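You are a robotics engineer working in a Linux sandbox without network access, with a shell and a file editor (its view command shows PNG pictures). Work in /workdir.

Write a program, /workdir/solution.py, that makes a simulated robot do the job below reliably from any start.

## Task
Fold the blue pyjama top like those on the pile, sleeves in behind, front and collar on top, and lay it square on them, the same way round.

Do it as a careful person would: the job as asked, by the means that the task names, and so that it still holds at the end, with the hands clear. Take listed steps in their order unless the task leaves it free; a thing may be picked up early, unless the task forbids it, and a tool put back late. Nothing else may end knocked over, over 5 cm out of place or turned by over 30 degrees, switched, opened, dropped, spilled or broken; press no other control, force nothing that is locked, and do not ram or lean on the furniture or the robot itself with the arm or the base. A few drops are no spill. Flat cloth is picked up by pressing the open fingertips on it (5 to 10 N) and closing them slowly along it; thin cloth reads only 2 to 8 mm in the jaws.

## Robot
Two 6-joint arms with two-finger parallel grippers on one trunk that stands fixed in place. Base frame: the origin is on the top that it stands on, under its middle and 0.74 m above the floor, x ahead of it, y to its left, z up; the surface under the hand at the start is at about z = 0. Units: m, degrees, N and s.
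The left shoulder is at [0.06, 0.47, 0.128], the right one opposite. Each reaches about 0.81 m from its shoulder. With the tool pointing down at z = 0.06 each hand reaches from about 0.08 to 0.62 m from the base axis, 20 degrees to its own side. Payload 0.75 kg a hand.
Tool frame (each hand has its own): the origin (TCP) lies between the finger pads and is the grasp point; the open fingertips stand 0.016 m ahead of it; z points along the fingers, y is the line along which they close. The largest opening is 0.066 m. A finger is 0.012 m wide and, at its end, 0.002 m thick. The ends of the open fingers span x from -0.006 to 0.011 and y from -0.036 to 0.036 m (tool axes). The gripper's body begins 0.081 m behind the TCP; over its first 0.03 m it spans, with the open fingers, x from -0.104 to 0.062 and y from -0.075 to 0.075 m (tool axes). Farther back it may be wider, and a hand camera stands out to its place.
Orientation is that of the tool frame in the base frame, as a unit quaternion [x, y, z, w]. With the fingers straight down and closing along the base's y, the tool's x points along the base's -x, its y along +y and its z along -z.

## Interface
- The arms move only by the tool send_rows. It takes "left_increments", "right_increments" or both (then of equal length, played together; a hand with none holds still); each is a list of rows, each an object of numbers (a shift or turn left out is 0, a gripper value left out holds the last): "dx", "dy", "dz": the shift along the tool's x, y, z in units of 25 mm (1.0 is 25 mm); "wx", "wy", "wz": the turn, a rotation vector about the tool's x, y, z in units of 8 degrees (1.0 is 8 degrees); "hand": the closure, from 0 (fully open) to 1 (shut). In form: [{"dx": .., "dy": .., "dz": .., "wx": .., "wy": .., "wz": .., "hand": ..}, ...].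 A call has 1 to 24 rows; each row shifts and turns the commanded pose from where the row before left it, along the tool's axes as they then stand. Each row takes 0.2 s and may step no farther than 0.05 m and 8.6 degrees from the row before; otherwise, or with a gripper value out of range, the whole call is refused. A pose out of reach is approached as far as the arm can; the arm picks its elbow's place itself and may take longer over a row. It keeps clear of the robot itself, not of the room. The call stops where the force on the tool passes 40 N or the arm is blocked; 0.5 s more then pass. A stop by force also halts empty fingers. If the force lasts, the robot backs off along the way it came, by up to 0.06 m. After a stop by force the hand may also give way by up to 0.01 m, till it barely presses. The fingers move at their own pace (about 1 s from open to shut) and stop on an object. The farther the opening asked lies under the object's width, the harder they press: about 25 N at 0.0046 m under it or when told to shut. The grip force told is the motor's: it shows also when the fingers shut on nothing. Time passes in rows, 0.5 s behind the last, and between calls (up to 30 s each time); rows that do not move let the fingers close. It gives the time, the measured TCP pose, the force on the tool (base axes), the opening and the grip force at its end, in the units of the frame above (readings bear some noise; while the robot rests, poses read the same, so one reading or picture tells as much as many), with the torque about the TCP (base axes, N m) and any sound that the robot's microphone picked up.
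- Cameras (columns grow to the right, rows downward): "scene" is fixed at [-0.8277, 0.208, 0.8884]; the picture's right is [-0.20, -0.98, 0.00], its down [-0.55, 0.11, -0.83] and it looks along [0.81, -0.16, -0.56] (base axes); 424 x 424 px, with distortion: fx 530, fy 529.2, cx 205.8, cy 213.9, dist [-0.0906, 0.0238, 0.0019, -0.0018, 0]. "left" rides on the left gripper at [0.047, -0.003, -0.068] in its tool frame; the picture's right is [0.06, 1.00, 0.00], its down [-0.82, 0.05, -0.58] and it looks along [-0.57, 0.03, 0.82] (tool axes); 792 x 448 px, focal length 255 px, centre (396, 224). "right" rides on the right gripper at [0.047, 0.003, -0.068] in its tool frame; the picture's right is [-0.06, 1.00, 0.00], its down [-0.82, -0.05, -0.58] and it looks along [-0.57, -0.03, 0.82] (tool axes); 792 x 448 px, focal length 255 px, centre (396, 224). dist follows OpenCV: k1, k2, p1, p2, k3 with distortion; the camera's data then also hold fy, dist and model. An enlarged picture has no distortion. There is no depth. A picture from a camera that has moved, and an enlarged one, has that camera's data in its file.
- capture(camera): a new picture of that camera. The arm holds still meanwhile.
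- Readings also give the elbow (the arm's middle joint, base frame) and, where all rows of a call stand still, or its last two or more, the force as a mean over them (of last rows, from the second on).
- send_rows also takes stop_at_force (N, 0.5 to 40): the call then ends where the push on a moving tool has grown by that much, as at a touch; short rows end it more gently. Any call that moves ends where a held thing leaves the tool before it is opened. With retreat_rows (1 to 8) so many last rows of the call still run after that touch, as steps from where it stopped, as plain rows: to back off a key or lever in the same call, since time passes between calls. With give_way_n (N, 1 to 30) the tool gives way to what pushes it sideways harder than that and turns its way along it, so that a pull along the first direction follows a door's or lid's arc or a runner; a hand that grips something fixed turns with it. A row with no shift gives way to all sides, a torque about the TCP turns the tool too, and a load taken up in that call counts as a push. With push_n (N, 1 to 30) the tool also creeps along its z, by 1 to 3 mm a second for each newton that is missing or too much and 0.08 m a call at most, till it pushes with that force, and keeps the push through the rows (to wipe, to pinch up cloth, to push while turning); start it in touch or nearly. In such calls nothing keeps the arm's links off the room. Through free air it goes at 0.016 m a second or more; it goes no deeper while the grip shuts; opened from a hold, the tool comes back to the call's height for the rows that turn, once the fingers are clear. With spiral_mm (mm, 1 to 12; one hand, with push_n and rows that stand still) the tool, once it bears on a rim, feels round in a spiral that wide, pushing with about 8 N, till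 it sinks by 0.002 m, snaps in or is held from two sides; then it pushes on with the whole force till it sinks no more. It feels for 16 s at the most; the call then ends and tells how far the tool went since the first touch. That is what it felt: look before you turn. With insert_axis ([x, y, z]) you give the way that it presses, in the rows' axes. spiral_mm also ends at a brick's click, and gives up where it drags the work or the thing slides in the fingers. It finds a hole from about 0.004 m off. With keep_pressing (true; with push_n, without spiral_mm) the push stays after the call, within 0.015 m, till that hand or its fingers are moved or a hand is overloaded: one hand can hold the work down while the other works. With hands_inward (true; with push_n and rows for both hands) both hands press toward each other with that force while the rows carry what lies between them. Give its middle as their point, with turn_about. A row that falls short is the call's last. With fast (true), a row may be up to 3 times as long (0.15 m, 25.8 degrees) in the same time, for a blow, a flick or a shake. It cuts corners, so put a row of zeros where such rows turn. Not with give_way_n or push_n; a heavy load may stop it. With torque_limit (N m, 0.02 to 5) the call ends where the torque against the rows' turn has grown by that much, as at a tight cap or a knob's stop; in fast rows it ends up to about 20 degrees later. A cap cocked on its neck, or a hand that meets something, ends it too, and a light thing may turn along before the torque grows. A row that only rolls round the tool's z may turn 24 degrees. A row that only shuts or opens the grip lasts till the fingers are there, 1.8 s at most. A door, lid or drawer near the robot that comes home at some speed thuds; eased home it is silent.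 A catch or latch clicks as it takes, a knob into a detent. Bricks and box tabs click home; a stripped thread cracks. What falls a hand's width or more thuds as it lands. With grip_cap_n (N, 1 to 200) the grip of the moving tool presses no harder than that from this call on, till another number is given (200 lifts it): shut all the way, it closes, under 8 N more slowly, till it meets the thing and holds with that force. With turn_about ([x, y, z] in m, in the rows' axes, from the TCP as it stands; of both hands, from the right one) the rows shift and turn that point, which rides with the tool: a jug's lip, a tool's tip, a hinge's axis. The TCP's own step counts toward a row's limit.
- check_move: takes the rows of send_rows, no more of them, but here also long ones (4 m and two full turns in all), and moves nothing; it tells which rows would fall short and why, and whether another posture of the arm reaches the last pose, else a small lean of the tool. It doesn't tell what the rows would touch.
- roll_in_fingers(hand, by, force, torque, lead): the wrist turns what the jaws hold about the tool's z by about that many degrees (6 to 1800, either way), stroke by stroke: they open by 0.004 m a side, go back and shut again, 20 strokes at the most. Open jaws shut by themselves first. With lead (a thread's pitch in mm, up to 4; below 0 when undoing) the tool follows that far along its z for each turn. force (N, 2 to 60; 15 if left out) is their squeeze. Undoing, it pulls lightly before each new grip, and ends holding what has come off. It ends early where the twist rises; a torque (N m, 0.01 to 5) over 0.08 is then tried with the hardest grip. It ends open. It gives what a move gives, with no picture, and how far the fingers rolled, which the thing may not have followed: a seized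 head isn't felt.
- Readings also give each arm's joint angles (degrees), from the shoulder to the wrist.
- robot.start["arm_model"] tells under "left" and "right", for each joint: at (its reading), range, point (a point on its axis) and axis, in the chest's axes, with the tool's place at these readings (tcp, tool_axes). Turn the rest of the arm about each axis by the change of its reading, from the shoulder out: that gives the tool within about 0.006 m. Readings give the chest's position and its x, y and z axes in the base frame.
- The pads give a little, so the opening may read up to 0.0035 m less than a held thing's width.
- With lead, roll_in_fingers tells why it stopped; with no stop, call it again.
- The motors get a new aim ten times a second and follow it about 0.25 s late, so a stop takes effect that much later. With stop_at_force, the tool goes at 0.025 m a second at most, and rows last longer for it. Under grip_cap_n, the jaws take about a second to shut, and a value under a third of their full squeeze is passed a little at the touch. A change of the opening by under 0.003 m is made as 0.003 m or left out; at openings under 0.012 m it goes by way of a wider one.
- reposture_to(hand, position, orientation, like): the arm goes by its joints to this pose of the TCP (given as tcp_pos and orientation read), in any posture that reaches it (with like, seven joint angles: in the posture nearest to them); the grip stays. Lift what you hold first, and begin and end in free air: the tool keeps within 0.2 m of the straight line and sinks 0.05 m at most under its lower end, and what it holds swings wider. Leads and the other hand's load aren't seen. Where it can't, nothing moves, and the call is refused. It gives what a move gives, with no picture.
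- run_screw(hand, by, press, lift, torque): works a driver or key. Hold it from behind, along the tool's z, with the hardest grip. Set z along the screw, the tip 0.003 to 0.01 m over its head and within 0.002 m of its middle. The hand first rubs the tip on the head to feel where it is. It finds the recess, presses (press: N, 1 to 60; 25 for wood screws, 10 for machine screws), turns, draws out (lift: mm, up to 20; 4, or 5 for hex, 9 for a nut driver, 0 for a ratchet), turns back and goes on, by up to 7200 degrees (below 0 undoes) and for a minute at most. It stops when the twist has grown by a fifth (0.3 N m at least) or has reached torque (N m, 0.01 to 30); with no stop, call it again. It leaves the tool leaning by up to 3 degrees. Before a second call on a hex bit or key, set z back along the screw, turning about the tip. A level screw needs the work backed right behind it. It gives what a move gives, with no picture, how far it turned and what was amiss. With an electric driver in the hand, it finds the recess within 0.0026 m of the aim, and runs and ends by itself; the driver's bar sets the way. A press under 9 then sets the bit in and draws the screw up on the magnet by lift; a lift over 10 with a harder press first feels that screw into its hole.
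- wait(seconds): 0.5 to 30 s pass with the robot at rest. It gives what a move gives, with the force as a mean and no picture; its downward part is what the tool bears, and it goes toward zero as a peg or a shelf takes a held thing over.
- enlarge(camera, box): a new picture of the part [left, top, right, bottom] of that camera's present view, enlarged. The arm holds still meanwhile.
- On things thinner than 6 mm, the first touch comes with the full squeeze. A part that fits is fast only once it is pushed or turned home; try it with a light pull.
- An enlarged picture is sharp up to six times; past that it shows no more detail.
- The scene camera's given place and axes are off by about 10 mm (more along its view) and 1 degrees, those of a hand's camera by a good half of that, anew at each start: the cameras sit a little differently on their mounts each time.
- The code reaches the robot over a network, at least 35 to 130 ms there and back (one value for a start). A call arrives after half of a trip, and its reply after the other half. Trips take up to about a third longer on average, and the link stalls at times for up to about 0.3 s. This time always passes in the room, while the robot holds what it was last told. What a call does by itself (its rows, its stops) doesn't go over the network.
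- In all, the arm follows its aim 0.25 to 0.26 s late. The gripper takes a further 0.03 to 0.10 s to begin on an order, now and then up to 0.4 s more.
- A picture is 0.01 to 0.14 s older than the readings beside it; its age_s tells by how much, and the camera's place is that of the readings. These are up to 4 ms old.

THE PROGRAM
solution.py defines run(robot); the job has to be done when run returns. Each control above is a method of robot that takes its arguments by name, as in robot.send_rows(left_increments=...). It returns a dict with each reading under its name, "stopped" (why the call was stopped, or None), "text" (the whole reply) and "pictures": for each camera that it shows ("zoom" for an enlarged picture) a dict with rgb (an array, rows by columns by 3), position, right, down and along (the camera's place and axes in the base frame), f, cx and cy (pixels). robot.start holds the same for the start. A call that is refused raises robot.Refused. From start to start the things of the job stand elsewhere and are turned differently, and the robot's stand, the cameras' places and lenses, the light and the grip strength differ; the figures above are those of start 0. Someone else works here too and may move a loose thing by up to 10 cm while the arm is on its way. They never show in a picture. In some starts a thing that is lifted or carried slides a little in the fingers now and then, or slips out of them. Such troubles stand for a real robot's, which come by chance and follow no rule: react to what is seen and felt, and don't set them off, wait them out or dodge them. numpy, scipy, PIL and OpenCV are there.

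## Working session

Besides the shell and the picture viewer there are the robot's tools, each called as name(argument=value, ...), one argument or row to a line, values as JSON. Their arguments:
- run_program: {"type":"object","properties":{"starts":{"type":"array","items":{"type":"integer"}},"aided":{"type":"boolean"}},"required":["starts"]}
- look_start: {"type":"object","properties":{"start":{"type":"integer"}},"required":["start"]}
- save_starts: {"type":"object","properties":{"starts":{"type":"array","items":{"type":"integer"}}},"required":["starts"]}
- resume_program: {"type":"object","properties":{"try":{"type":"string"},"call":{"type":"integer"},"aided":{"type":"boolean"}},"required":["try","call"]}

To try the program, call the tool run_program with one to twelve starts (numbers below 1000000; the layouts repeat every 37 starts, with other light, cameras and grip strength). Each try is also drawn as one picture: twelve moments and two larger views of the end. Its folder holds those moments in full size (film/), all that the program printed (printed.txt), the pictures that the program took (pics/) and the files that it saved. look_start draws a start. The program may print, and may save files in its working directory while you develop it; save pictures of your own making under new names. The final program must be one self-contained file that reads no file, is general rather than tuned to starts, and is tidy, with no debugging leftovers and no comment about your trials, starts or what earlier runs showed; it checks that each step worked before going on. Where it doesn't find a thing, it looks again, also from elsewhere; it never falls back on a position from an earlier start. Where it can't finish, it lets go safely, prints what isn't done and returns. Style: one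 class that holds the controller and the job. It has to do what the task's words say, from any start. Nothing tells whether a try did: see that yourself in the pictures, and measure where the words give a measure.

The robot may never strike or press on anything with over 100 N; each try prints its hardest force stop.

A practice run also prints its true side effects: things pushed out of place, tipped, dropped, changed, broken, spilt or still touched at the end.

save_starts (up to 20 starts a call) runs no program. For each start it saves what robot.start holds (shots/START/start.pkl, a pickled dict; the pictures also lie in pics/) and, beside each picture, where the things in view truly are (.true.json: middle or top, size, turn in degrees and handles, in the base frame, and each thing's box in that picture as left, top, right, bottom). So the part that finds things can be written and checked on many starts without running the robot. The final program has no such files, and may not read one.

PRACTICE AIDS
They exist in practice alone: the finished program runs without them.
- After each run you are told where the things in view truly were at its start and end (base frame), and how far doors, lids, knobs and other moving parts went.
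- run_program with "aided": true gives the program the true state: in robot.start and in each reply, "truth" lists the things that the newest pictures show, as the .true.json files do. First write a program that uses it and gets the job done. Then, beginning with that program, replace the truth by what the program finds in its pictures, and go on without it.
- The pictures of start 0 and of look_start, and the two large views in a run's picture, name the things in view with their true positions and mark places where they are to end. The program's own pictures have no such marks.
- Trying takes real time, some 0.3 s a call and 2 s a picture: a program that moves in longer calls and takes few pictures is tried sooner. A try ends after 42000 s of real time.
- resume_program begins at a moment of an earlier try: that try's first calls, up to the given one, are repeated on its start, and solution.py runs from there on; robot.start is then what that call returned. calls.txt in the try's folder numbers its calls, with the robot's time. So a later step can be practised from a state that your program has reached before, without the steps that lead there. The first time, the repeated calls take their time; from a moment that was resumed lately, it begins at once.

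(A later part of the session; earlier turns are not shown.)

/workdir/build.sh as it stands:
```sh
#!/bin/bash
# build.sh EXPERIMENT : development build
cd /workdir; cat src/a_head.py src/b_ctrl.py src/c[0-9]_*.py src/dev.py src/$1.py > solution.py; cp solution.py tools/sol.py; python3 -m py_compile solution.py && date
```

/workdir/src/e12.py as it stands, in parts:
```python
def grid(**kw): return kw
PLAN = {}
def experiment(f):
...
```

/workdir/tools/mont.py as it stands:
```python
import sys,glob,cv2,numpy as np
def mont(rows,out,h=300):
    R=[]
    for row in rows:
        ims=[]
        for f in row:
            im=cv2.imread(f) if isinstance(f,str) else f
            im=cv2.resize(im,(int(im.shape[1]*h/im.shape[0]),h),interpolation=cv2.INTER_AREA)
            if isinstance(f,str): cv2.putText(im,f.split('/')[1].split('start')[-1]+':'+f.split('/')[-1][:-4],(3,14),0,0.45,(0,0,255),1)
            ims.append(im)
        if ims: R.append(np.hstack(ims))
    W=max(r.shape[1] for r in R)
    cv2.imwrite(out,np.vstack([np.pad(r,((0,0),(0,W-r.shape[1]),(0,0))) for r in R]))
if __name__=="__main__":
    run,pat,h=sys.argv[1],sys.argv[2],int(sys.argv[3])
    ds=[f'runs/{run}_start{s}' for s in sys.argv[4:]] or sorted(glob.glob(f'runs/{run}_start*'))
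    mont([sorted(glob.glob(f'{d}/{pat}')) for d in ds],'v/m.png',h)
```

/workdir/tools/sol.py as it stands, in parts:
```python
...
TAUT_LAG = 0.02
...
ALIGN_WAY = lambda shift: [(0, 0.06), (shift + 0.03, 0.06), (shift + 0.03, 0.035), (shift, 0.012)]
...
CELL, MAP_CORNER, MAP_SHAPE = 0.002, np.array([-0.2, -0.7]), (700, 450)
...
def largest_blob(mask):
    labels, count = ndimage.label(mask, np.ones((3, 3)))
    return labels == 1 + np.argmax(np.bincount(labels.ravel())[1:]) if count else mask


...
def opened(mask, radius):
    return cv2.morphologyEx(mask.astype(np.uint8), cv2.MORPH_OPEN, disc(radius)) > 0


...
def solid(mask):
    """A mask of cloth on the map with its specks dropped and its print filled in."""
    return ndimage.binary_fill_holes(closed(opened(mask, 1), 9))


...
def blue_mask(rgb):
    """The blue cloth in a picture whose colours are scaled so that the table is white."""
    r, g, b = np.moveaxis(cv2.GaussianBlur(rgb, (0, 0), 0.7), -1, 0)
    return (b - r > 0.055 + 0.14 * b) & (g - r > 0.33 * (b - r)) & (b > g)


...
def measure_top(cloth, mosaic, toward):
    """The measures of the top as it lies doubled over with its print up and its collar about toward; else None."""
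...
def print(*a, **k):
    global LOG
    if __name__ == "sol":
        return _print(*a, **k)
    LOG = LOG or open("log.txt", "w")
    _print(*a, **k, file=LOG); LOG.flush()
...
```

```bash
cd /workdir && ls runs/011_start13/; cat > /tmp/t.py <<'E'
import sys,glob; sys.path.insert(0,'/workdir/tools')
from sol import *
for s in [11,13,32,30,25,15,3,16,6,23,7,19]:
    for p in sorted(glob.glob(f'runs/011_start{s}/m*_[LA].png')):
        m=cv2.imread(p)[...,::-1].astype('f4')/180
        if m.shape[:2]!=MAP_SHAPE: print(m.shape); break
        cloth=largest_blob(opened(solid(blue_mask(m)),2))
        t=measure_top(cloth,m,np.array([1.0 if s in (3,16,6,23,19) else -1.0,0]))
        print(s,p[-5],t and {k:(np.round(v,3).tolist() if k!='shoulders' else np.round(list(v.values()),3).tolist()) for k,v in t.items() if k!='axes'})
E
python3 /tmp/t.py
```

```text
cal.pkl
calls.txt
film
film.png
log.txt
m078_heap.png
m091_L.png
m103_A.png
m123_end.png
pics
printed.txt
s078_heap.jpg
s091_L.jpg
s103_A.jpg
s109_hang.jpg
s111_z1.jpg
s113_z2.jpg
s115_z3.jpg
s123_end.jpg
s124_end.jpg
solution.py
11 L {'origin': [0.438, -0.059], 'length': 0.23, 'star': 0.064, 'skew': -0.014, 'waves': [0.001, 0.003], 'hem': [-0.13, 0.146], 'shoulders': [0.128, 0.122]}
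11 A {'origin': [0.406, -0.052], 'length': 0.198, 'star': 0.085, 'skew': -0.021, 'waves': [0.003, 0.004], 'hem': [-0.123, 0.154], 'shoulders': [0.142, 0.138]}
13 L {'origin': [0.424, -0.053], 'length': 0.228, 'star': 0.061, 'skew': -0.014, 'waves': [0.001, 0.005], 'hem': [-0.134, 0.134], 'shoulders': [0.117, 0.116]}
13 A {'origin': [0.379, -0.048], 'length': 0.189, 'star': 0.099, 'skew': -0.018, 'waves': [0.001, 0.012], 'hem': [-0.133, 0.136], 'shoulders': [0.137, 0.134]}
32 L {'origin': [0.436, -0.053], 'length': 0.224, 'star': 0.064, 'skew': -0.033, 'waves': [0.002, 0.004], 'hem': [-0.138, 0.134], 'shoulders': [0.121, 0.116]}
32 A {'origin': [0.412, -0.051], 'length': 0.2, 'star': 0.076, 'skew': -0.033, 'waves': [0.001, 0.004], 'hem': [-0.135, 0.135], 'shoulders': [0.135, 0.131]}
30 L {'origin': [0.415, -0.048], 'length': 0.211, 'star': 0.061, 'skew': -0.049, 'waves': [0.001, 0.007], 'hem': [-0.146, 0.136], 'shoulders': [0.123, 0.114]}
30 A {'origin': [0.384, -0.044], 'length': 0.181, 'star': 0.072, 'skew': -0.05, 'waves': [0.003, 0.007], 'hem': [-0.141, 0.139], 'shoulders': [0.13, 0.118]}
25 L {'origin': [0.444, -0.053], 'length': 0.227, 'star': 0.064, 'skew': -0.028, 'waves': [0.002, 0.006], 'hem': [-0.132, 0.141], 'shoulders': [0.119, 0.121]}
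25 A {'origin': [0.414, -0.043], 'length': 0.196, 'star': 0.081, 'skew': -0.048, 'waves': [0.002, 0.006], 'hem': [-0.122, 0.152], 'shoulders': [0.132, 0.13]}
15 L {'origin': [0.455, -0.047], 'length': 0.23, 'star': 0.065, 'skew': -0.026, 'waves': [0.003, 0.004], 'hem': [-0.124, 0.15], 'shoulders': [0.124, 0.117]}
15 A {'origin': [0.42, -0.043], 'length': 0.195, 'star': 0.09, 'skew': -0.036, 'waves': [0.005, 0.004], 'hem': [-0.121, 0.151], 'shoulders': [0.13, 0.141]}
3 L {'origin': [0.319, 0.044], 'length': 0.174, 'star': 0.064, 'skew': -0.022, 'waves': [0.002, 0.01], 'hem': [-0.159, 0.146], 'shoulders': [0.121, 0.117]}
3 A {'origin': [0.321, 0.043], 'length': 0.172, 'star': 0.064, 'skew': -0.039, 'waves': [0.001, 0.009], 'hem': [-0.155, 0.147], 'shoulders': [0.122, 0.11]}
16 L {'origin': [0.302, 0.026], 'length': 0.187, 'star': 0.062, 'skew': -0.04, 'waves': [0.001, 0.005], 'hem': [-0.157, 0.145], 'shoulders': [0.116, 0.113]}
16 A {'origin': [0.315, 0.027], 'length': 0.174, 'star': 0.065, 'skew': -0.036, 'waves': [0.003, 0.005], 'hem': [-0.158, 0.142], 'shoulders': [0.13, 0.104]}
6 L {'origin': [0.295, 0.029], 'length': 0.205, 'star': 0.061, 'skew': -0.081, 'waves': [0.001, 0.003], 'hem': [-0.147, 0.143], 'shoulders': [0.122, 0.11]}
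6 A {'origin': [0.321, 0.007], 'length': 0.183, 'star': 0.027, 'skew': -0.197, 'waves': [0.003, 0.009], 'hem': [-0.099, 0.123], 'shoulders': [0.146, 0.083]}
23 L {'origin': [0.24, -0.216], 'length': 0.229, 'star': 0.192, 'skew': -0.421, 'waves': [0.048, 0.015], 'hem': [-0.134, 0.099], 'shoulders': [0.135, 0.0]}
23 A {'origin': [0.244, -0.218], 'length': 0.223, 'star': 0.187, 'skew': -0.414, 'waves': [0.043, 0.02], 'hem': [-0.104, 0.106], 'shoulders': [0.129, 0.0]}
7 L {'origin': [0.393, -0.052], 'length': 0.192, 'star': 0.059, 'skew': -0.055, 'waves': [0.003, 0.009], 'hem': [-0.15, 0.134], 'shoulders': [0.118, 0.111]}
19 L {'origin': [0.29, 0.031], 'length': 0.219, 'star': 0.059, 'skew': -0.04, 'waves': [0.002, 0.004], 'hem': [-0.143, 0.139], 'shoulders': [0.115, 0.11]}
```

```bash
cd /workdir && python3 - <<'E'
p='src/e12.py'; s=open(p).read()
s=s.replace("PLAN = {}",'''A1 = lambda s: [(0, 0.08), (s + 0.02, 0.08), (s + 0.03, 0.05), (s + 0.005, 0.012)]
A2 = lambda s: [(0, 0.065), (s + 0.035, 0.065), (s + 0.035, 0.045), (s + 0.01, 0.012)]
PLAN = {87: dict(), 81: dict(TAUT_LAG=0.03, back=1), 106: dict(TAUT_LAG=0.012), 89: dict(ALIGN_WAY=A1), 107: dict(ALIGN_WAY=A2), 78: dict(ALIGN_WAY=A1, TAUT_LAG=0.03),
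        75: dict(ALIGN_WAY=A2, TAUT_LAG=0.012), 102: dict(), 77: dict(back=1), 90: dict(TAUT_LAG=0.03, ALIGN_WAY=A1), 97: dict(ALIGN_WAY=A2), 93: dict(TAUT_LAG=0.012)}''')
open(p,'w').write(s)
E
./build.sh e12
```

```text
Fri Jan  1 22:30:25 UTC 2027
```

run_program(
  starts=[87,81,106,89,107,78,75,102,77,90,97,93],
  aided=true,
)

```text
start 87: the program ran to its end; ended at 261 s after 205 calls; force stops 0; side effects: pyjama pile was pushed out of place; picture: runs/015_start87/film.png
truly, at the start (base frame, m): blue pyjama top middle [0.308, 0.023, 0.028], its own corners (two of the hem, then the upper outer ends) [[0.283, -0.07, 0.004], [0.271, 0.14, 0.002], [0.317, 0.038, 0.001], [0.331, 0.025, 0.001]], the middle of its top edge [0.239, 0.056, 0.002], 16% lying open; folded pink pyjama top middle [0.319, 0.517, 0.039], turned 111.0 degrees; folded green pyjama top middle [0.329, 0.498, 0.013], turned 108.0 degrees
truly, at the end (base frame, m): blue pyjama top middle [0.388, -0.132, 0.011], its own corners (two of the hem, then the upper outer ends) [[0.436, -0.385, 0.006], [0.464, 0.092, 0.059], [0.376, 0.045, 0.002], [0.359, -0.28, 0.006]], the middle of its top edge [0.321, -0.116, 0.006], 46% lying open; folded pink pyjama top middle [0.241, 0.197, 0.039], turned -174.0 degrees; folded green pyjama top middle [0.252, 0.208, 0.013], turned -175.0 degrees
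truly, parts that move: dial turns from 0 (shut) to 355 (open) degrees: 0 at the start, 0 to 0 on the way, 0 at the end

start 81: the program ran to its end; ended at 193 s after 168 calls; force stops 0; side effects: pyjama pile was pushed out of place; picture: runs/015_start81/film.png
truly, at the start (base frame, m): blue pyjama top middle [0.28, -0.08, 0.028], its own corners (two of the hem, then the upper outer ends) [[0.293, -0.174, 0.004], [0.201, 0.015, 0.002], [0.283, -0.062, 0.001], [0.301, -0.068, 0.001]], the middle of its top edge [0.204, -0.076, 0.002], 15% lying open; folded pink pyjama top middle [0.305, 0.389, 0.039], turned 118.0 degrees; folded green pyjama top middle [0.313, 0.37, 0.013], turned 115.0 degrees
truly, at the end (base frame, m): blue pyjama top middle [0.222, 0.096, 0.028], its own corners (two of the hem, then the upper outer ends) [[0.283, 0.0, 0.007], [0.438, 0.102, 0.002], [0.168, 0.24, 0.042], [0.173, 0.035, 0.032]], the middle of its top edge [0.092, 0.101, 0.002], 35% lying open; folded pink pyjama top middle [0.263, 0.199, 0.039], turned -173.0 degrees; folded green pyjama top middle [0.278, 0.212, 0.013], turned -175.0 degrees

start 106: the program ran to its end; ended at 173 s after 151 calls; force stops 0; side effects: pyjama pile was pushed out of place; picture: runs/015_start106/film.png
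truly, at the start (base frame, m): blue pyjama top middle [0.263, -0.088, 0.028], its own corners (two of the hem, then the upper outer ends) [[0.272, -0.184, 0.004], [0.189, 0.009, 0.002], [0.267, -0.071, 0.001], [0.284, -0.078, 0.001]], the middle of its top edge [0.188, -0.081, 0.002], 15% lying open; folded pink pyjama top middle [0.315, 0.423, 0.039], turned 94.0 degrees; folded green pyjama top middle [0.317, 0.409, 0.013], turned 91.0 degrees
truly, at the end (base frame, m): blue pyjama top middle [0.295, -0.513, 0.02], its own corners (two of the hem, then the upper outer ends) [[0.222, -0.411, 0.007], [0.35, -0.357, 0.006], [0.265, -0.565, 0.001], [0.246, -0.489, 0.01]], the middle of its top edge [0.27, -0.64, 0.029], 23% lying open; folded pink pyjama top middle [0.263, 0.208, 0.039], turned -180.0 degrees; folded green pyjama top middle [0.275, 0.214, 0.013], turned -180.0 degrees
truly, parts that move: dial turns from 0 (shut) to 355 (open) degrees: 0 at the start, 0 to 0 on the way, 0 at the end
, axes), cost, np.inf))
           ~~~~~~~~~~~~~^^^^^^^^^^^^^^^^^^^^^^^^^^^^^^^^^^^^^^^^^^^^^^^^^^^^^^^^^^^^^^^^^^^^^^^^^^^
  File "solution.py", line 437, in cheapest
    raise GiveUp(f"the {hand} hand cannot reach {p[0].round(2)}")
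<run_path>.GiveUp: the left hand cannot reach [ 0.24 -0.33  0.02]

start 89: the program ran to its end; ended at 202 s after 174 calls; force stops 0; side effects: pyjama pile was pushed out of place; picture: runs/015_start89/film.png
truly, at the start (base frame, m): blue pyjama top middle [0.308, -0.074, 0.028], its own corners (two of the hem, then the upper outer ends) [[0.263, -0.158, 0.004], [0.3, 0.049, 0.002], [0.321, -0.061, 0.001], [0.332, -0.077, 0.001]], the middle of its top edge [0.25, -0.026, 0.002], 15% lying open; folded pink pyjama top middle [0.324, 0.323, 0.039], turned 122.0 degrees; folded green pyjama top middle [0.33, 0.303, 0.013], turned 119.0 degrees
truly, at the end (base frame, m): blue pyjama top middle [0.413, -0.216, 0.013], its own corners (two of the hem, then the upper outer ends) [[0.441, -0.416, 0.044], [0.415, 0.131, 0.007], [0.418, -0.102, 0.005], [0.447, -0.402, 0.001]], the middle of its top edge [0.405, -0.27, 0.006], 41% lying open; folded pink pyjama top middle [0.243, 0.204, 0.039], turned -176.0 degrees; folded green pyjama top middle [0.254, 0.211, 0.013], turned -179.0 degrees

start 107: the program ran to its end; ended at 168 s after 158 calls; force stops 0; side effects: pyjama on the floor; pyjama pile was pushed out of place; picture: runs/015_start107/film.png
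truly, at the start (base frame, m): blue pyjama top middle [0.142, -0.128, 0.028], its own corners (two of the hem, then the upper outer ends) [[0.104, -0.216, 0.004], [0.122, -0.007, 0.002], [0.152, -0.114, 0.001], [0.165, -0.129, 0.001]], the middle of its top edge [0.079, -0.086, 0.002], 15% lying open
truly, at the end (base frame, m): blue pyjama top middle [0.391, -0.259, -0.727], its own corners (two of the hem, then the upper outer ends) [[0.482, -0.371, -0.739], [0.326, -0.348, -0.734], [0.413, -0.099, -0.726], [0.43, -0.34, -0.739]], the middle of its top edge [0.442, -0.203, -0.738], 29% lying open; folded pink pyjama top middle [0.242, 0.198, 0.039], turned -177.0 degrees; folded green pyjama top middle [0.254, 0.202, 0.013], turned 179.0 degrees
, farthest_spots(self.cloth)))
                            ~~~~~~~~~~~~~~^^^^^^^^^^^^
  File "solution.py", line 357, in farthest_spots
    rim = cv2.convexHull(cells.astype(np.float32))[:, 0]
          ~~~~~~~~~~~~~~~~~~~~~~~~~~~~~~~~~~~~~~~~^^^^^^
TypeError: 'NoneType' object is not subscriptable

start 78: the program ran to its end; ended at 189 s after 157 calls; force stops 1, the hardest at 49 N; side effects: pyjama pile was pushed out of place; picture: runs/015_start78/film.png
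truly, at the start (base frame, m): blue pyjama top middle [0.194, -0.155, 0.028], its own corners (two of the hem, then the upper outer ends) [[0.165, -0.246, 0.004], [0.163, -0.036, 0.002], [0.203, -0.14, 0.001], [0.217, -0.154, 0.001]], the middle of its top edge [0.127, -0.119, 0.002], 15% lying open
truly, at the end (base frame, m): blue pyjama top middle [0.312, 0.088, 0.041], its own corners (two of the hem, then the upper outer ends) [[0.296, -0.139, 0.039], [0.274, 0.279, 0.054], [0.35, 0.235, 0.051], [0.294, -0.002, 0.001]], the middle of its top edge [0.308, 0.11, 0.034], 27% lying open; folded pink pyjama top middle [0.253, 0.209, 0.039], turned -176.0 degrees; folded green pyjama top middle [0.27, 0.207, 0.013], turned 178.0 degrees
truly, parts that move: dial turns from 0 (shut) to 355 (open) degrees: 0 at the start, 0 to 0 on the way, 0 at the end

start 75: the program ran to its end; ended at 202 s after 173 calls; force stops 0; side effects: pyjama pile was pushed out of place; picture: runs/015_start75/film.png
truly, at the start (base frame, m): blue pyjama top middle [0.333, -0.177, 0.028], its own corners (two of the hem, then the upper outer ends) [[0.315, -0.271, 0.004], [0.288, -0.063, 0.002], [0.341, -0.161, 0.001], [0.356, -0.173, 0.001]], the middle of its top edge [0.262, -0.149, 0.002], 16% lying open; folded pink pyjama top middle [0.292, 0.268, 0.039], turned 69.0 degrees; folded green pyjama top middle [0.278, 0.261, 0.013], turned 66.0 degrees
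truly, at the end (base frame, m): blue pyjama top middle [0.393, -0.134, 0.011], its own corners (two of the hem, then the upper outer ends) [[0.442, -0.41, 0.025], [0.47, 0.129, 0.005], [0.439, 0.025, 0.004], [0.381, -0.298, 0.003]], the middle of its top edge [0.36, -0.124, 0.006], 50% lying open; folded pink pyjama top middle [0.269, 0.204, 0.039], turned -176.0 degrees; folded green pyjama top middle [0.283, 0.212, 0.013], turned -179.0 degrees
truly, parts that move: dial turns from 0 (shut) to 355 (open) degrees: 0 at the start, 0 to 0 on the way, 0 at the end

start 102: the program ran to its end; ended at 186 s after 161 calls; force stops 2, the hardest at 72 N; side effects: pyjama pile was pushed out of place; picture: runs/015_start102/film.png
truly, at the start (base frame, m): blue pyjama top middle [0.297, -0.107, 0.028], its own corners (two of the hem, then the upper outer ends) [[0.297, -0.203, 0.004], [0.232, -0.004, 0.002], [0.302, -0.091, 0.001], [0.319, -0.099, 0.001]], the middle of its top edge [0.222, -0.093, 0.002], 16% lying open; folded pink pyjama top middle [0.25, 0.288, 0.039], turned 125.0 degrees; folded green pyjama top middle [0.255, 0.269, 0.013], turned 122.0 degrees
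truly, at the end (base frame, m): blue pyjama top middle [0.261, 0.102, 0.037], its own corners (two of the hem, then the upper outer ends) [[0.127, 0.116, 0.007], [0.442, 0.092, 0.023], [0.256, 0.233, 0.053], [0.196, 0.05, 0.012]], the middle of its top edge [0.225, 0.112, 0.02], 28% lying open; folded pink pyjama top middle [0.254, 0.215, 0.039], turned -179.0 degrees; folded green pyjama top middle [0.268, 0.212, 0.013], turned 179.0 degrees
truly, parts that move: dial turns from 0 (shut) to 355 (open) degrees: 0 at the start, 0 to 0 on the way, 0 at the end

start 77: the program ran to its end; ended at 182 s after 162 calls; force stops 0; side effects: pyjama pile was pushed out of place; picture: runs/015_start77/film.png
truly, at the start (base frame, m): blue pyjama top middle [0.177, 0.206, 0.028], its own corners (two of the hem, then the upper outer ends) [[0.148, 0.297, 0.004], [0.272, 0.127, 0.002], [0.178, 0.188, 0.001], [0.159, 0.191, 0.001]], the middle of its top edge [0.253, 0.215, 0.002], 15% lying open; dial middle [0.548, -0.54, 0.048], turned to 0.0 degrees (shut 0.0, open 355.0); kitchen timer middle [0.548, -0.54, 0.017], turned -105.0 degrees; folded pink pyjama top middle [0.23, -0.298, 0.039], turned -103.0 degrees; folded green pyjama top middle [0.242, -0.288, 0.013], turned -105.0 degrees
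truly, at the end (base frame, m): blue pyjama top middle [0.272, 0.165, 0.013], its own corners (two of the hem, then the upper outer ends) [[0.267, 0.377, 0.037], [0.281, -0.056, 0.025], [0.249, 0.033, 0.005], [0.276, 0.342, 0.002]], the middle of its top edge [0.293, 0.182, 0.006], 47% lying open; folded pink pyjama top middle [0.27, -0.212, 0.039], turned -3.0 degrees; folded green pyjama top middle [0.256, -0.209, 0.013], turned -3.0 degrees
truly, parts that move: dial turns from 0 (shut) to 355 (open) degrees: 0 at the start, 0 to 0 on the way, 0 at the end

start 90: the program ran to its end; ended at 194 s after 170 calls; force stops 0; side effects: pyjama pile was pushed out of place; picture: runs/015_start90/film.png
truly, at the start (base frame, m): blue pyjama top middle [0.157, 0.157, 0.028], its own corners (two of the hem, then the upper outer ends) [[0.205, 0.239, 0.004], [0.162, 0.034, 0.002], [0.145, 0.144, 0.001], [0.134, 0.16, 0.001]], the middle of its top edge [0.215, 0.107, 0.002], 16% lying open; dial middle [0.548, -0.54, 0.048], turned to 0.0 degrees (shut 0.0, open 355.0); kitchen timer middle [0.548, -0.54, 0.017], turned -105.0 degrees; folded pink pyjama top middle [0.234, -0.289, 0.039], turned -92.0 degrees; folded green pyjama top middle [0.24, -0.276, 0.013], turned -95.0 degrees
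truly, at the end (base frame, m): blue pyjama top middle [0.325, 0.54, 0.025], its own corners (two of the hem, then the upper outer ends) [[0.279, 0.354, 0.015], [0.33, 0.583, 0.009], [0.384, 0.591, 0.024], [0.327, 0.453, 0.001]], the middle of its top edge [0.396, 0.552, 0.006], 21% lying open; folded pink pyjama top middle [0.27, -0.206, 0.039], turned -3.0 degrees; folded green pyjama top middle [0.259, -0.199, 0.013], turned -6.0 degrees
truly, parts that move: dial turns from 0 (shut) to 355 (open) degrees: 0 at the start, 0 to 0 on the way, 0 at the end

start 97: the program ran to its end; ended at 257 s after 204 calls; force stops 0; side effects: pyjama pile was pushed out of place; picture: runs/015_start97/film.png
truly, at the start (base frame, m): blue pyjama top middle [0.131, 0.219, 0.028], its own corners (two of the hem, then the upper outer ends) [[0.106, 0.311, 0.004], [0.22, 0.135, 0.002], [0.13, 0.201, 0.001], [0.111, 0.205, 0.001]], the middle of its top edge [0.206, 0.224, 0.002], 16% lying open; dial middle [0.548, -0.54, 0.048], turned to 0.0 degrees (shut 0.0, open 355.0); kitchen timer middle [0.548, -0.54, 0.017], turned -105.0 degrees; folded pink pyjama top middle [0.245, -0.257, 0.039], turned -99.0 degrees; folded green pyjama top middle [0.256, -0.246, 0.013], turned -101.0 degrees
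truly, at the end (base frame, m): blue pyjama top middle [0.266, -0.198, 0.068], its own corners (two of the hem, then the upper outer ends) [[0.175, -0.26, 0.055], [0.296, -0.239, 0.059], [0.336, -0.143, 0.063], [0.153, -0.113, 0.068]], the middle of its top edge [0.266, -0.165, 0.079], 22% lying open; dial middle [0.548, -0.54, 0.048], turned to 0.0 degrees (shut 0.0, open 355.0); kitchen timer middle [0.548, -0.54, 0.017], turned -105.0 degrees
truly, parts that move: dial turns from 0 (shut) to 355 (open) degrees: 0 at the start, 0 to 0 on the way, 0 at the end

start 93: the program ran to its end; ended at 198 s after 167 calls; force stops 0; side effects: pyjama pile was pushed out of place; picture: runs/015_start93/film.png
truly, at the start (base frame, m): blue pyjama top middle [0.15, 0.179, 0.028], its own corners (two of the hem, then the upper outer ends) [[0.147, 0.275, 0.004], [0.218, 0.078, 0.002], [0.146, 0.162, 0.001], [0.128, 0.17, 0.001]], the middle of its top edge [0.225, 0.168, 0.002], 16% lying open; dial middle [0.548, -0.54, 0.048], turned to 0.0 degrees (shut 0.0, open 355.0); kitchen timer middle [0.548, -0.54, 0.017], turned -105.0 degrees; folded pink pyjama top middle [0.249, -0.24, 0.039], turned -124.0 degrees; folded green pyjama top middle [0.266, -0.238, 0.013], turned -126.0 degrees
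truly, at the end (base frame, m): blue pyjama top middle [0.29, 0.116, 0.016], its own corners (two of the hem, then the upper outer ends) [[0.273, 0.381, 0.035], [0.331, -0.171, 0.06], [0.317, -0.042, 0.006], [0.311, 0.288, 0.007]], the middle of its top edge [0.356, 0.122, 0.006], 55% lying open; folded pink pyjama top middle [0.272, -0.207, 0.039], turned 12.0 degrees; folded green pyjama top middle [0.259, -0.211, 0.013], turned 4.0 degrees
truly, parts that move: dial turns from 0 (shut) to 355 (open) degrees: 0 at the start, 0 to 0 on the way, 0 at the end
```

```bash
cd /workdir; for s in 87 81 106 102; do echo == $s; grep -v "truth\|^\[heap\|^push\|seen\|^\[cal\|^misses\|carry\|^  File\|^    [a-z~]" runs/015_start$s/log.txt | cut -c1-230; done
```

```text
== 87
{}
edge 0.52
   #81 send_rows ['push_n']: stopped in row 6 (left hand): the held thing left the tool; the commanded pose is now the measured one
[pinch True] #82 t=76.5 wall=230 | l [0.277 0.13  0.019] e[-0. -0.  0.] F[-0.1, -0.3, -1.2] g4.7 | r [ 0.337 -0.08   0.018] e[-0. -0. -0.] F[1.4, 1.5, 0.6] g4.9
      line t=76.5 span 0.209 lag [0, 0] Fy [-0.3, 1.5] gap [0.0047, 0.0049]
      line t=80.0 span 0.296 lag [0, 4] Fy [11.7, 0.7] gap [0.0047, 0.0047]
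      line t=81.2 span 0.415 lag [4, 1] Fy [-9.3, 1.0] gap [0.0047, 0.0047]
      line t=82.6 span 0.516 lag [4, 0] Fy [-2.4, -0.1] gap [0.0047, 0.0047]
      line t=83.7 span 0.593 lag [6, 0] Fy [0.1, 1.6] gap [0.0047, 0.0047]
      line t=84.6 span 0.653 lag [7, 1] Fy [-7.1, 3.1] gap [0.0047, 0.0047]
      line t=85.4 span 0.680 lag [8, 0] Fy [-6.9, 2.5] gap [0.0047, 0.0047]
      line t=86.3 span 0.709 lag [7, 0] Fy [-8.1, 4.0] gap [0.0047, 0.0047]
      line t=87.2 span 0.735 lag [8, 1] Fy [-9.1, 5.5] gap [0.0047, 0.0047]
      line t=88.0 span 0.757 lag [10, 5] Fy [-10.7, 6.4] gap [0.0047, 0.0049]
      line t=88.9 span 0.784 lag [11, 5] Fy [-12.6, 9.2] gap [0.0047, 0.0049]
      line t=89.8 span 0.805 lag [15, 8] Fy [-15.8, 15.1] gap [0.0047, 0.005]
half 0.4125688695534339
[taut] #94 t=89.8 wall=571 | l [0.317 0.159 0.41 ] e[ -3. -15. -10.] F[5.0, -15.8, 5.9] g4.7 | r [ 0.316 -0.646  0.417] e[-4.  8. -3.] F[-2.7, 15.1, -7.4] g5.0
blocked True
[B] #107 t=105.5 wall=888 | l [0.302 0.076 0.29 ] e[-2.  4.  9.] F[1.9, -1.3, 3.4] g65.5 | r [ 0.292 -0.335  0.338] e[-10.  -5.  -4.] F[-3.7, -3.6, -4.8] g66.1
None
OUT True [   0.241    0.197 -174.   ]
[pinch False] #164 t=204.1 wall=1073 | l [0.439 0.006 0.02 ] e[-0. -4. 10.] F[-7.4, 6.2, 7.3] g5.9 | r [ 0.444 -0.552  0.015] e[-4.  1.  9.] F[-7.7, -0.8, 7.1] g0.0
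spread False
[L] #175 t=216.8 wall=1305 | l [0.306 0.175 0.33 ] e[  2.  -5. -11.] F[5.3, -7.3, 5.6] g66.1 | r [ 0.301 -0.231  0.352] e[-2. -1. 11.] F[-3.5, -4.3, -4.4] g65.9
None
   #178 send_rows ['push_n']: stopped in row 6 (left hand): the held thing left the tool; the commanded pose is now the measured one
[pinch True] #179 t=230.2 wall=1567 | l [ 0.289 -0.001  0.019] e[-1. -0. -0.] F[1.1, -2.3, 1.8] g4.3 | r [ 0.463 -0.5    0.016] e[0. 0. 0.] F[1.6, -0.7, 1.3] g4.1
      line t=230.2 span 0.499 lag [0, 0] Fy [-2.3, -0.7] gap [0.0043, 0.0041]
      line t=234.4 span 0.298 lag [1, 1] Fy [-0.1, 3.6] gap [0.0041, 0.004]
      line t=235.6 span 0.412 lag [4, 3] Fy [-6.8, 1.1] gap [0.0041, 0.004]
      line t=236.7 span 0.510 lag [4, 6] Fy [-0.4, 0.7] gap [0.0041, 0.004]
      line t=237.7 span 0.593 lag [4, 3] Fy [-0.1, 0.5] gap [0.0041, 0.004]
      line t=238.6 span 0.654 lag [3, 4] Fy [-5.4, 1.8] gap [0.0041, 0.004]
      line t=239.4 span 0.680 lag [3, 5] Fy [-5.7, 1.2] gap [0.0041, 0.004]
      line t=240.4 span 0.709 lag [2, 5] Fy [-5.2, 0.9] gap [0.0041, 0.004]
      line t=241.3 span 0.735 lag [3, 5] Fy [-4.9, 1.8] gap [0.0041, 0.004]
      line t=242.1 span 0.763 lag [2, 6] Fy [-5.3, 2.0] gap [0.0041, 0.004]
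      line t=243.0 span 0.791 lag [2, 7] Fy [-5.8, 3.7] gap [0.0041, 0.0041]
      line t=243.9 span 0.818 lag [2, 8] Fy [-7.5, 5.7] gap [0.0041, 0.0041]
      line t=244.9 span 0.842 lag [5, 9] Fy [-8.9, 5.8] gap [0.004, 0.0047]
half 0.43122127976423896
[taut] #192 t=244.9 wall=1835 | l [0.322 0.283 0.418] e[ 2. -5. -2.] F[4.1, -8.9, 5.0] g4.0 | r [ 0.312 -0.559  0.418] e[-8.  9. -2.] F[-2.4, 5.8, -5.9] g4.7
spread True
[L] #205 t=260.7 wall=1981 | l [0.306 0.175 0.335] e[ 2. -5. -6.] F[6.4, -6.3, 5.2] g66.1 | r [ 0.295 -0.235  0.338] e[-7. -5. -4.] F[-4.0, -5.3, -6.4] g65.9
None
== 81
{'TAUT_LAG': 0.03, 'back': 1}
edge 0.516
OUT True [   0.263    0.199 -173.   ]
[pinch True] #114 t=122.9 wall=236 | l [0.206 0.003 0.018] e[0. 1. 8.] F[-3.8, 10.9, 8.8] g5.0 | r [ 0.352 -0.165  0.015] e[ 2. -1.  8.] F[-5.1, -6.1, 13.4] g4.3
      line t=122.9 span 0.168 lag [-1, -1] Fy [10.9, -6.1] gap [0.005, 0.0043]
      line t=126.7 span 0.297 lag [1, 2] Fy [-0.7, 3.1] gap [0.0049, 0.004]
      line t=127.8 span 0.413 lag [5, 2] Fy [-7.3, 1.3] gap [0.0049, 0.004]
      line t=129.0 span 0.515 lag [4, 2] Fy [-1.6, 2.0] gap [0.005, 0.004]
      line t=130.0 span 0.597 lag [3, 0] Fy [-1.7, 1.0] gap [0.005, 0.004]
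      line t=130.9 span 0.658 lag [2, 0] Fy [-5.8, 2.4] gap [0.005, 0.004]
      line t=131.8 span 0.686 lag [2, 0] Fy [-6.2, 2.2] gap [0.005, 0.004]
      line t=132.6 span 0.712 lag [3, 1] Fy [-6.0, 2.1] gap [0.005, 0.004]
      line t=133.5 span 0.738 lag [4, 2] Fy [-7.1, 4.1] gap [0.005, 0.004]
      line t=134.3 span 0.763 lag [6, 4] Fy [-9.6, 5.2] gap [0.005, 0.004]
      line t=135.2 span 0.787 lag [7, 6] Fy [-11.6, 7.1] gap [0.005, 0.004]
      line t=136.0 span 0.808 lag [11, 10] Fy [-14.0, 10.5] gap [0.005, 0.004]
      line t=136.8 span 0.830 lag [14, 12] Fy [-18.4, 15.1] gap [0.005, 0.0041]
half 0.4299667442388641
[taut] #127 t=136.8 wall=590 | l [0.317 0.274 0.414] e[ -3. -14.  -6.] F[3.1, -18.4, 5.8] g5.0 | r [ 0.318 -0.556  0.421] e[-2. 12.  1.] F[-2.1, 15.1, -5.4] g4.1
spread True
[L] #140 t=152.9 wall=836 | l [0.305 0.178 0.336] e[ 2. -4. -6.] F[4.7, -6.9, 4.9] g66.1 | r [ 0.301 -0.231  0.343] e[-2. -0.  2.] F[-3.8, -3.9, -5.6] g66.1
None
[pinch True] #143 t=162.7 wall=989 | l [0.455 0.111 0.018] e[ 0. -2.  9.] F[-0.9, 1.4, 10.5] g4.3 | r [ 0.411 -0.437  0.016] e[3. 1. 9.] F[-0.8, 0.2, 8.1] g7.6
      line t=162.7 span 0.547 lag [2, 1] Fy [1.4, 0.2] gap [0.0043, 0.0076]
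      line t=167.5 span 0.302 lag [0, -2] Fy [-0.1, 0.5] gap [0.0041, 0.0067]
      line t=168.8 span 0.416 lag [3, 1] Fy [-6.9, 1.0] gap [0.0041, 0.0067]
      line t=169.8 span 0.516 lag [4, 1] Fy [-1.2, 0.4] gap [0.0041, 0.0067]
      line t=171.0 span 0.598 lag [2, 0] Fy [-0.8, 0.1] gap [0.0041, 0.0067]
      line t=171.9 span 0.654 lag [4, 2] Fy [-5.3, 1.2] gap [0.0041, 0.0067]
      line t=172.6 span 0.682 lag [4, 1] Fy [-5.6, 3.9] gap [0.0041, 0.0068]
      line t=173.5 span 0.708 lag [5, 3] Fy [-8.7, 4.2] gap [0.0041, 0.007]
      line t=174.3 span 0.730 lag [7, 6] Fy [-10.5, 6.6] gap [0.0043, 0.007]
      line t=175.1 span 0.753 lag [9, 10] Fy [-13.9, 8.6] gap [0.0045, 0.0076]
      line t=175.8 span 0.779 lag [12, 9] Fy [-15.6, 11.6] gap [0.0041, 0.0067]
      line t=176.6 span 0.797 lag [16, 15] Fy [-21.2, 17.3] gap [0.0043, 0.0072]
half 0.41370162148984835
[taut] #155 t=176.6 wall=1443 | l [0.317 0.258 0.415] e[ -3. -16.  -5.] F[2.7, -21.2, 4.6] g4.3 | r [ 0.318 -0.539  0.423] e[-2. 15.  3.] F[-2.3, 17.3, -6.4] g7.2
   #156 send_rows []: stopped in row 5 (right hand): the held thing left the tool; the commanded pose is now the measured one
spread False
[L] #168 t=192.7 wall=1661 | l [0.307 0.176 0.333] e[ 3. -6. -8.] F[5.6, -6.9, 4.1] g65.9 | r [ 0.301 -0.23   0.338] e[-2.  1. -3.] F[-3.9, -4.9, -6.0] g65.5
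{'origin': array([0.348, 0.108]), 'axes': array([[-1.   , -0.014],
       [ 0.014, -1.   ]]), 'length': np.float64(0.2529411764705882), 'star': np.float64(0.0966453494218204), 'skew': np.float64(0.00326797385620917), 'waves': array([0.104, 0.033]), 'hem': array([-0.147,  0.086]), 'shoulders': {1:
== 106
{'TAUT_LAG': 0.012}
edge 0.516
OUT True [   0.263    0.208 -180.   ]
[pinch True] #128 t=147.4 wall=327 | l [ 0.185 -0.006  0.022] e[-1. -2.  9.] F[-2.8, 4.0, 8.3] g6.7 | r [ 0.325 -0.179  0.015] e[ 1. -1.  8.] F[-5.1, -5.8, 8.6] g5.9
      line t=147.4 span 0.173 lag [2, -1] Fy [4.0, -5.8] gap [0.0067, 0.0059]
      line t=151.2 span 0.298 lag [1, 1] Fy [0.5, 2.5] gap [0.0067, 0.0052]
      line t=152.4 span 0.417 lag [4, 0] Fy [-7.1, 1.1] gap [0.0067, 0.0052]
      line t=153.4 span 0.516 lag [3, 1] Fy [-1.3, 1.2] gap [0.0067, 0.0052]
      line t=154.4 span 0.599 lag [4, -3] Fy [-0.9, 0.2] gap [0.0067, 0.0052]
      line t=155.3 span 0.658 lag [4, -2] Fy [-6.2, 0.5] gap [0.0067, 0.0052]
      line t=156.1 span 0.686 lag [4, -2] Fy [-5.4, 2.4] gap [0.0067, 0.0052]
      line t=156.9 span 0.714 lag [4, -2] Fy [-6.1, 2.2] gap [0.0067, 0.0052]
      line t=157.8 span 0.741 lag [5, -2] Fy [-6.5, 4.1] gap [0.0067, 0.0052]
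      line t=158.7 span 0.767 lag [4, 0] Fy [-6.8, 5.2] gap [0.0067, 0.0052]
      line t=159.5 span 0.793 lag [5, 1] Fy [-7.2, 5.7] gap [0.0067, 0.0052]
   #139 send_rows []: stopped in row 1 (left hand): the held thing left the tool; the commanded pose is now the measured one
      line t=161.1 span 0.832 lag [0, 0] Fy [-0.7, -0.6] gap [0.0, 0.0037]
half None
[taut] #140 t=161.1 wall=661 | l [0.321 0.274 0.417] e[0. 0. 0.] F[-1.2, -0.7, -2.1] g0.0 | r [ 0.317 -0.558  0.42 ] e[0. 0. 0.] F[0.0, -0.6, 1.3] g3.7
spread False
[L] #151 t=172.5 wall=763 | l [0.307 0.171 0.333] e[ 5. -9. -8.] F[6.8, -7.6, 5.4] g65.9 | r [ 0.303 -0.231  0.339] e[ 0. -1. -3.] F[-3.6, -4.2, -4.8] g65.9
None
Traceback (most recent call last):
<run_path>.GiveUp: the left hand cannot reach [ 0.24 -0.33  0.02]

== 102
{}
edge 0.522
OUT True [   0.254    0.208 -178.   ]
   #120 send_rows ['push_n']: stopped in row 6 (right hand): the held thing left the tool; the commanded pose is now the measured one
[pinch True] #121 t=134.8 wall=331 | l [ 0.231 -0.021  0.02 ] e[-0. -0.  0.] F[0.9, 1.1, -0.1] g4.9 | r [ 0.359 -0.207  0.017] e[-0.  0. -0.] F[0.9, -0.1, 1.5] g4.8
      line t=134.8 span 0.186 lag [0, 0] Fy [1.1, -0.1] gap [0.0049, 0.0048]
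      line t=138.7 span 0.298 lag [2, 0] Fy [0.2, 2.4] gap [0.0048, 0.0043]
      line t=139.9 span 0.418 lag [3, -2] Fy [-5.5, 1.5] gap [0.0048, 0.0043]
      line t=141.0 span 0.517 lag [4, -1] Fy [0.1, 0.9] gap [0.0048, 0.0043]
      line t=142.0 span 0.599 lag [2, -1] Fy [-1.0, 1.1] gap [0.0048, 0.0043]
      line t=142.8 span 0.656 lag [4, 0] Fy [-5.6, 1.0] gap [0.0048, 0.0043]
      line t=143.7 span 0.686 lag [2, 0] Fy [-6.3, 1.8] gap [0.0048, 0.0043]
      line t=144.5 span 0.712 lag [3, 1] Fy [-5.5, 2.0] gap [0.0048, 0.0043]
      line t=145.3 span 0.739 lag [3, 2] Fy [-5.7, 2.4] gap [0.0048, 0.0045]
      line t=146.1 span 0.765 lag [4, 3] Fy [-9.0, 6.2] gap [0.0048, 0.0045]
      line t=147.1 span 0.791 lag [5, 4] Fy [-8.0, 7.6] gap [0.0049, 0.0046]
      line t=147.9 span 0.814 lag [7, 7] Fy [-11.3, 9.9] gap [0.0049, 0.0046]
      line t=148.7 span 0.838 lag [10, 9] Fy [-15.0, 12.3] gap [0.0049, 0.0045]
half 0.4288137814070476
[taut] #134 t=148.7 wall=700 | l [0.321 0.278 0.415] e[  1. -10.  -5.] F[3.7, -15.0, 4.1] g4.9 | r [ 0.315 -0.559  0.417] e[-5.  9. -3.] F[-2.6, 12.3, -5.8] g4.5
   #135 send_rows []: stopped in row 5 (right hand): the held thing left the tool; the commanded pose is now the measured one
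spread False
[L] #147 t=164.6 wall=987 | l [0.308 0.175 0.334] e[ 4. -7. -8.] F[4.9, -6.9, 5.0] g65.5 | r [ 0.304 -0.233  0.334] e[ 0. -2. -7.] F[-4.3, -4.5, -6.9] g65.9
{'origin': array([0.34 , 0.258]), 'axes': array([[-0.92 ,  0.393],
       [-0.393, -0.92 ]]), 'length': np.float64(0.13176470588235295), 'star': np.float64(0.05917132754741226), 'skew': np.float64(0.6692810457516339), 'waves': array([0.039, 0.044]), 'hem': array([-0.106,  0.175]), 'shoulders': {1
[pinch False] #150 t=176.3 wall=1190 | l [0.248 0.353 0.02 ] e[ 2. -0.  9.] F[-2.7, 3.2, 8.4] g0.0 | r [ 0.266 -0.066  0.019] e[ 2. -7.  6.] F[-2.1, -4.3, 8.4] g3.4
   #151 send_rows []: stopped in row 4 (left hand): the force on the tool passed its limit at 58 N (the readings are from after the stop); the commanded pose is now the measured one
   #152 send_rows []: stopped in row 1 (left hand): the force on the tool passed its limit at 72 N (the readings are from after the stop); the commanded pose is now the measured one
spread False
[L] #161 t=186.1 wall=1276 | l [0.307 0.174 0.331] e[  3.  -8. -10.] F[2.5, -2.5, 1.2] g65.9 | r [ 0.304 -0.233  0.34 ] e[ 0. -2. -2.] F[-5.4, -4.3, -5.8] g65.9
{'origin': array([0.339, 0.261]), 'axes': array([[-0.927,  0.375],
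       [-0.375, -0.927]]), 'length': np.float64(0.1263529411764706), 'star': np.float64(0.058186851211072435), 'skew': np.float64(0.700326797385621), 'waves': array([0.033, 0.042]), 'hem': array([-0.11 ,  0.181]), 'shoulders': {1:
```

```bash
cd /workdir && cat > tools/pk.py <<'E'
"""pk.py RUN tags height out starts... : tag or tag#k (k-th) or tag* (all)."""
import sys,glob; sys.path.insert(0,'/workdir/tools')
from mont import mont
import cv2
def pick(run,s,tags,crop=(90,510,30,330)):
    out=[]
    for t in tags:
        every=t.endswith('*'); t,_,k=t.rstrip('*').partition('#')
        fs=sorted(glob.glob(f'/workdir/runs/{run}_start{s}/s*_{t}.jpg'))
        for f in (fs if every else fs[int(k or 0):][:1]):
            im=cv2.imread(f)
            if im.shape[1]==600: im=im[crop[2]:crop[3], crop[0]:crop[1]].copy()
            k=im.shape[0]/360
            cv2.putText(im,f"{s} {f.split('/')[-1][1:-4]}",(3,int(18*k)),0,0.6*k,(0,0,255),1+int(k>1.5))
            out.append((f,im))
    return [im for f,im in sorted(out,key=lambda a:a[0])]
def sheet(ims,out,h,W=1900):
    rows=[[]]; w=0
    for im in ims:
        if im is None: rows.append([]); w=0; continue
        iw=im.shape[1]*h/im.shape[0]
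        if w+iw>W: rows.append([]); w=0
        rows[-1].append(im); w+=iw
    mont(rows,f'/workdir/v/{out}.png',h)
if __name__=="__main__":
    run,tags,h,out=sys.argv[1],sys.argv[2].split(','),int(sys.argv[3]),sys.argv[4]
    sheet(sum([pick(run,s,tags)+([None] if len(tags)>2 else []) for s in sys.argv[5:]],[]),out,h)
E
python3 tools/pk.py 015 'taut*,L*,B*' 300 m 87 81 106 89 107 78; python3 tools/pk.py 015 'taut*,L*,B*' 300 m2 75 102 77 90 97 93
```

```text
(no output)
```

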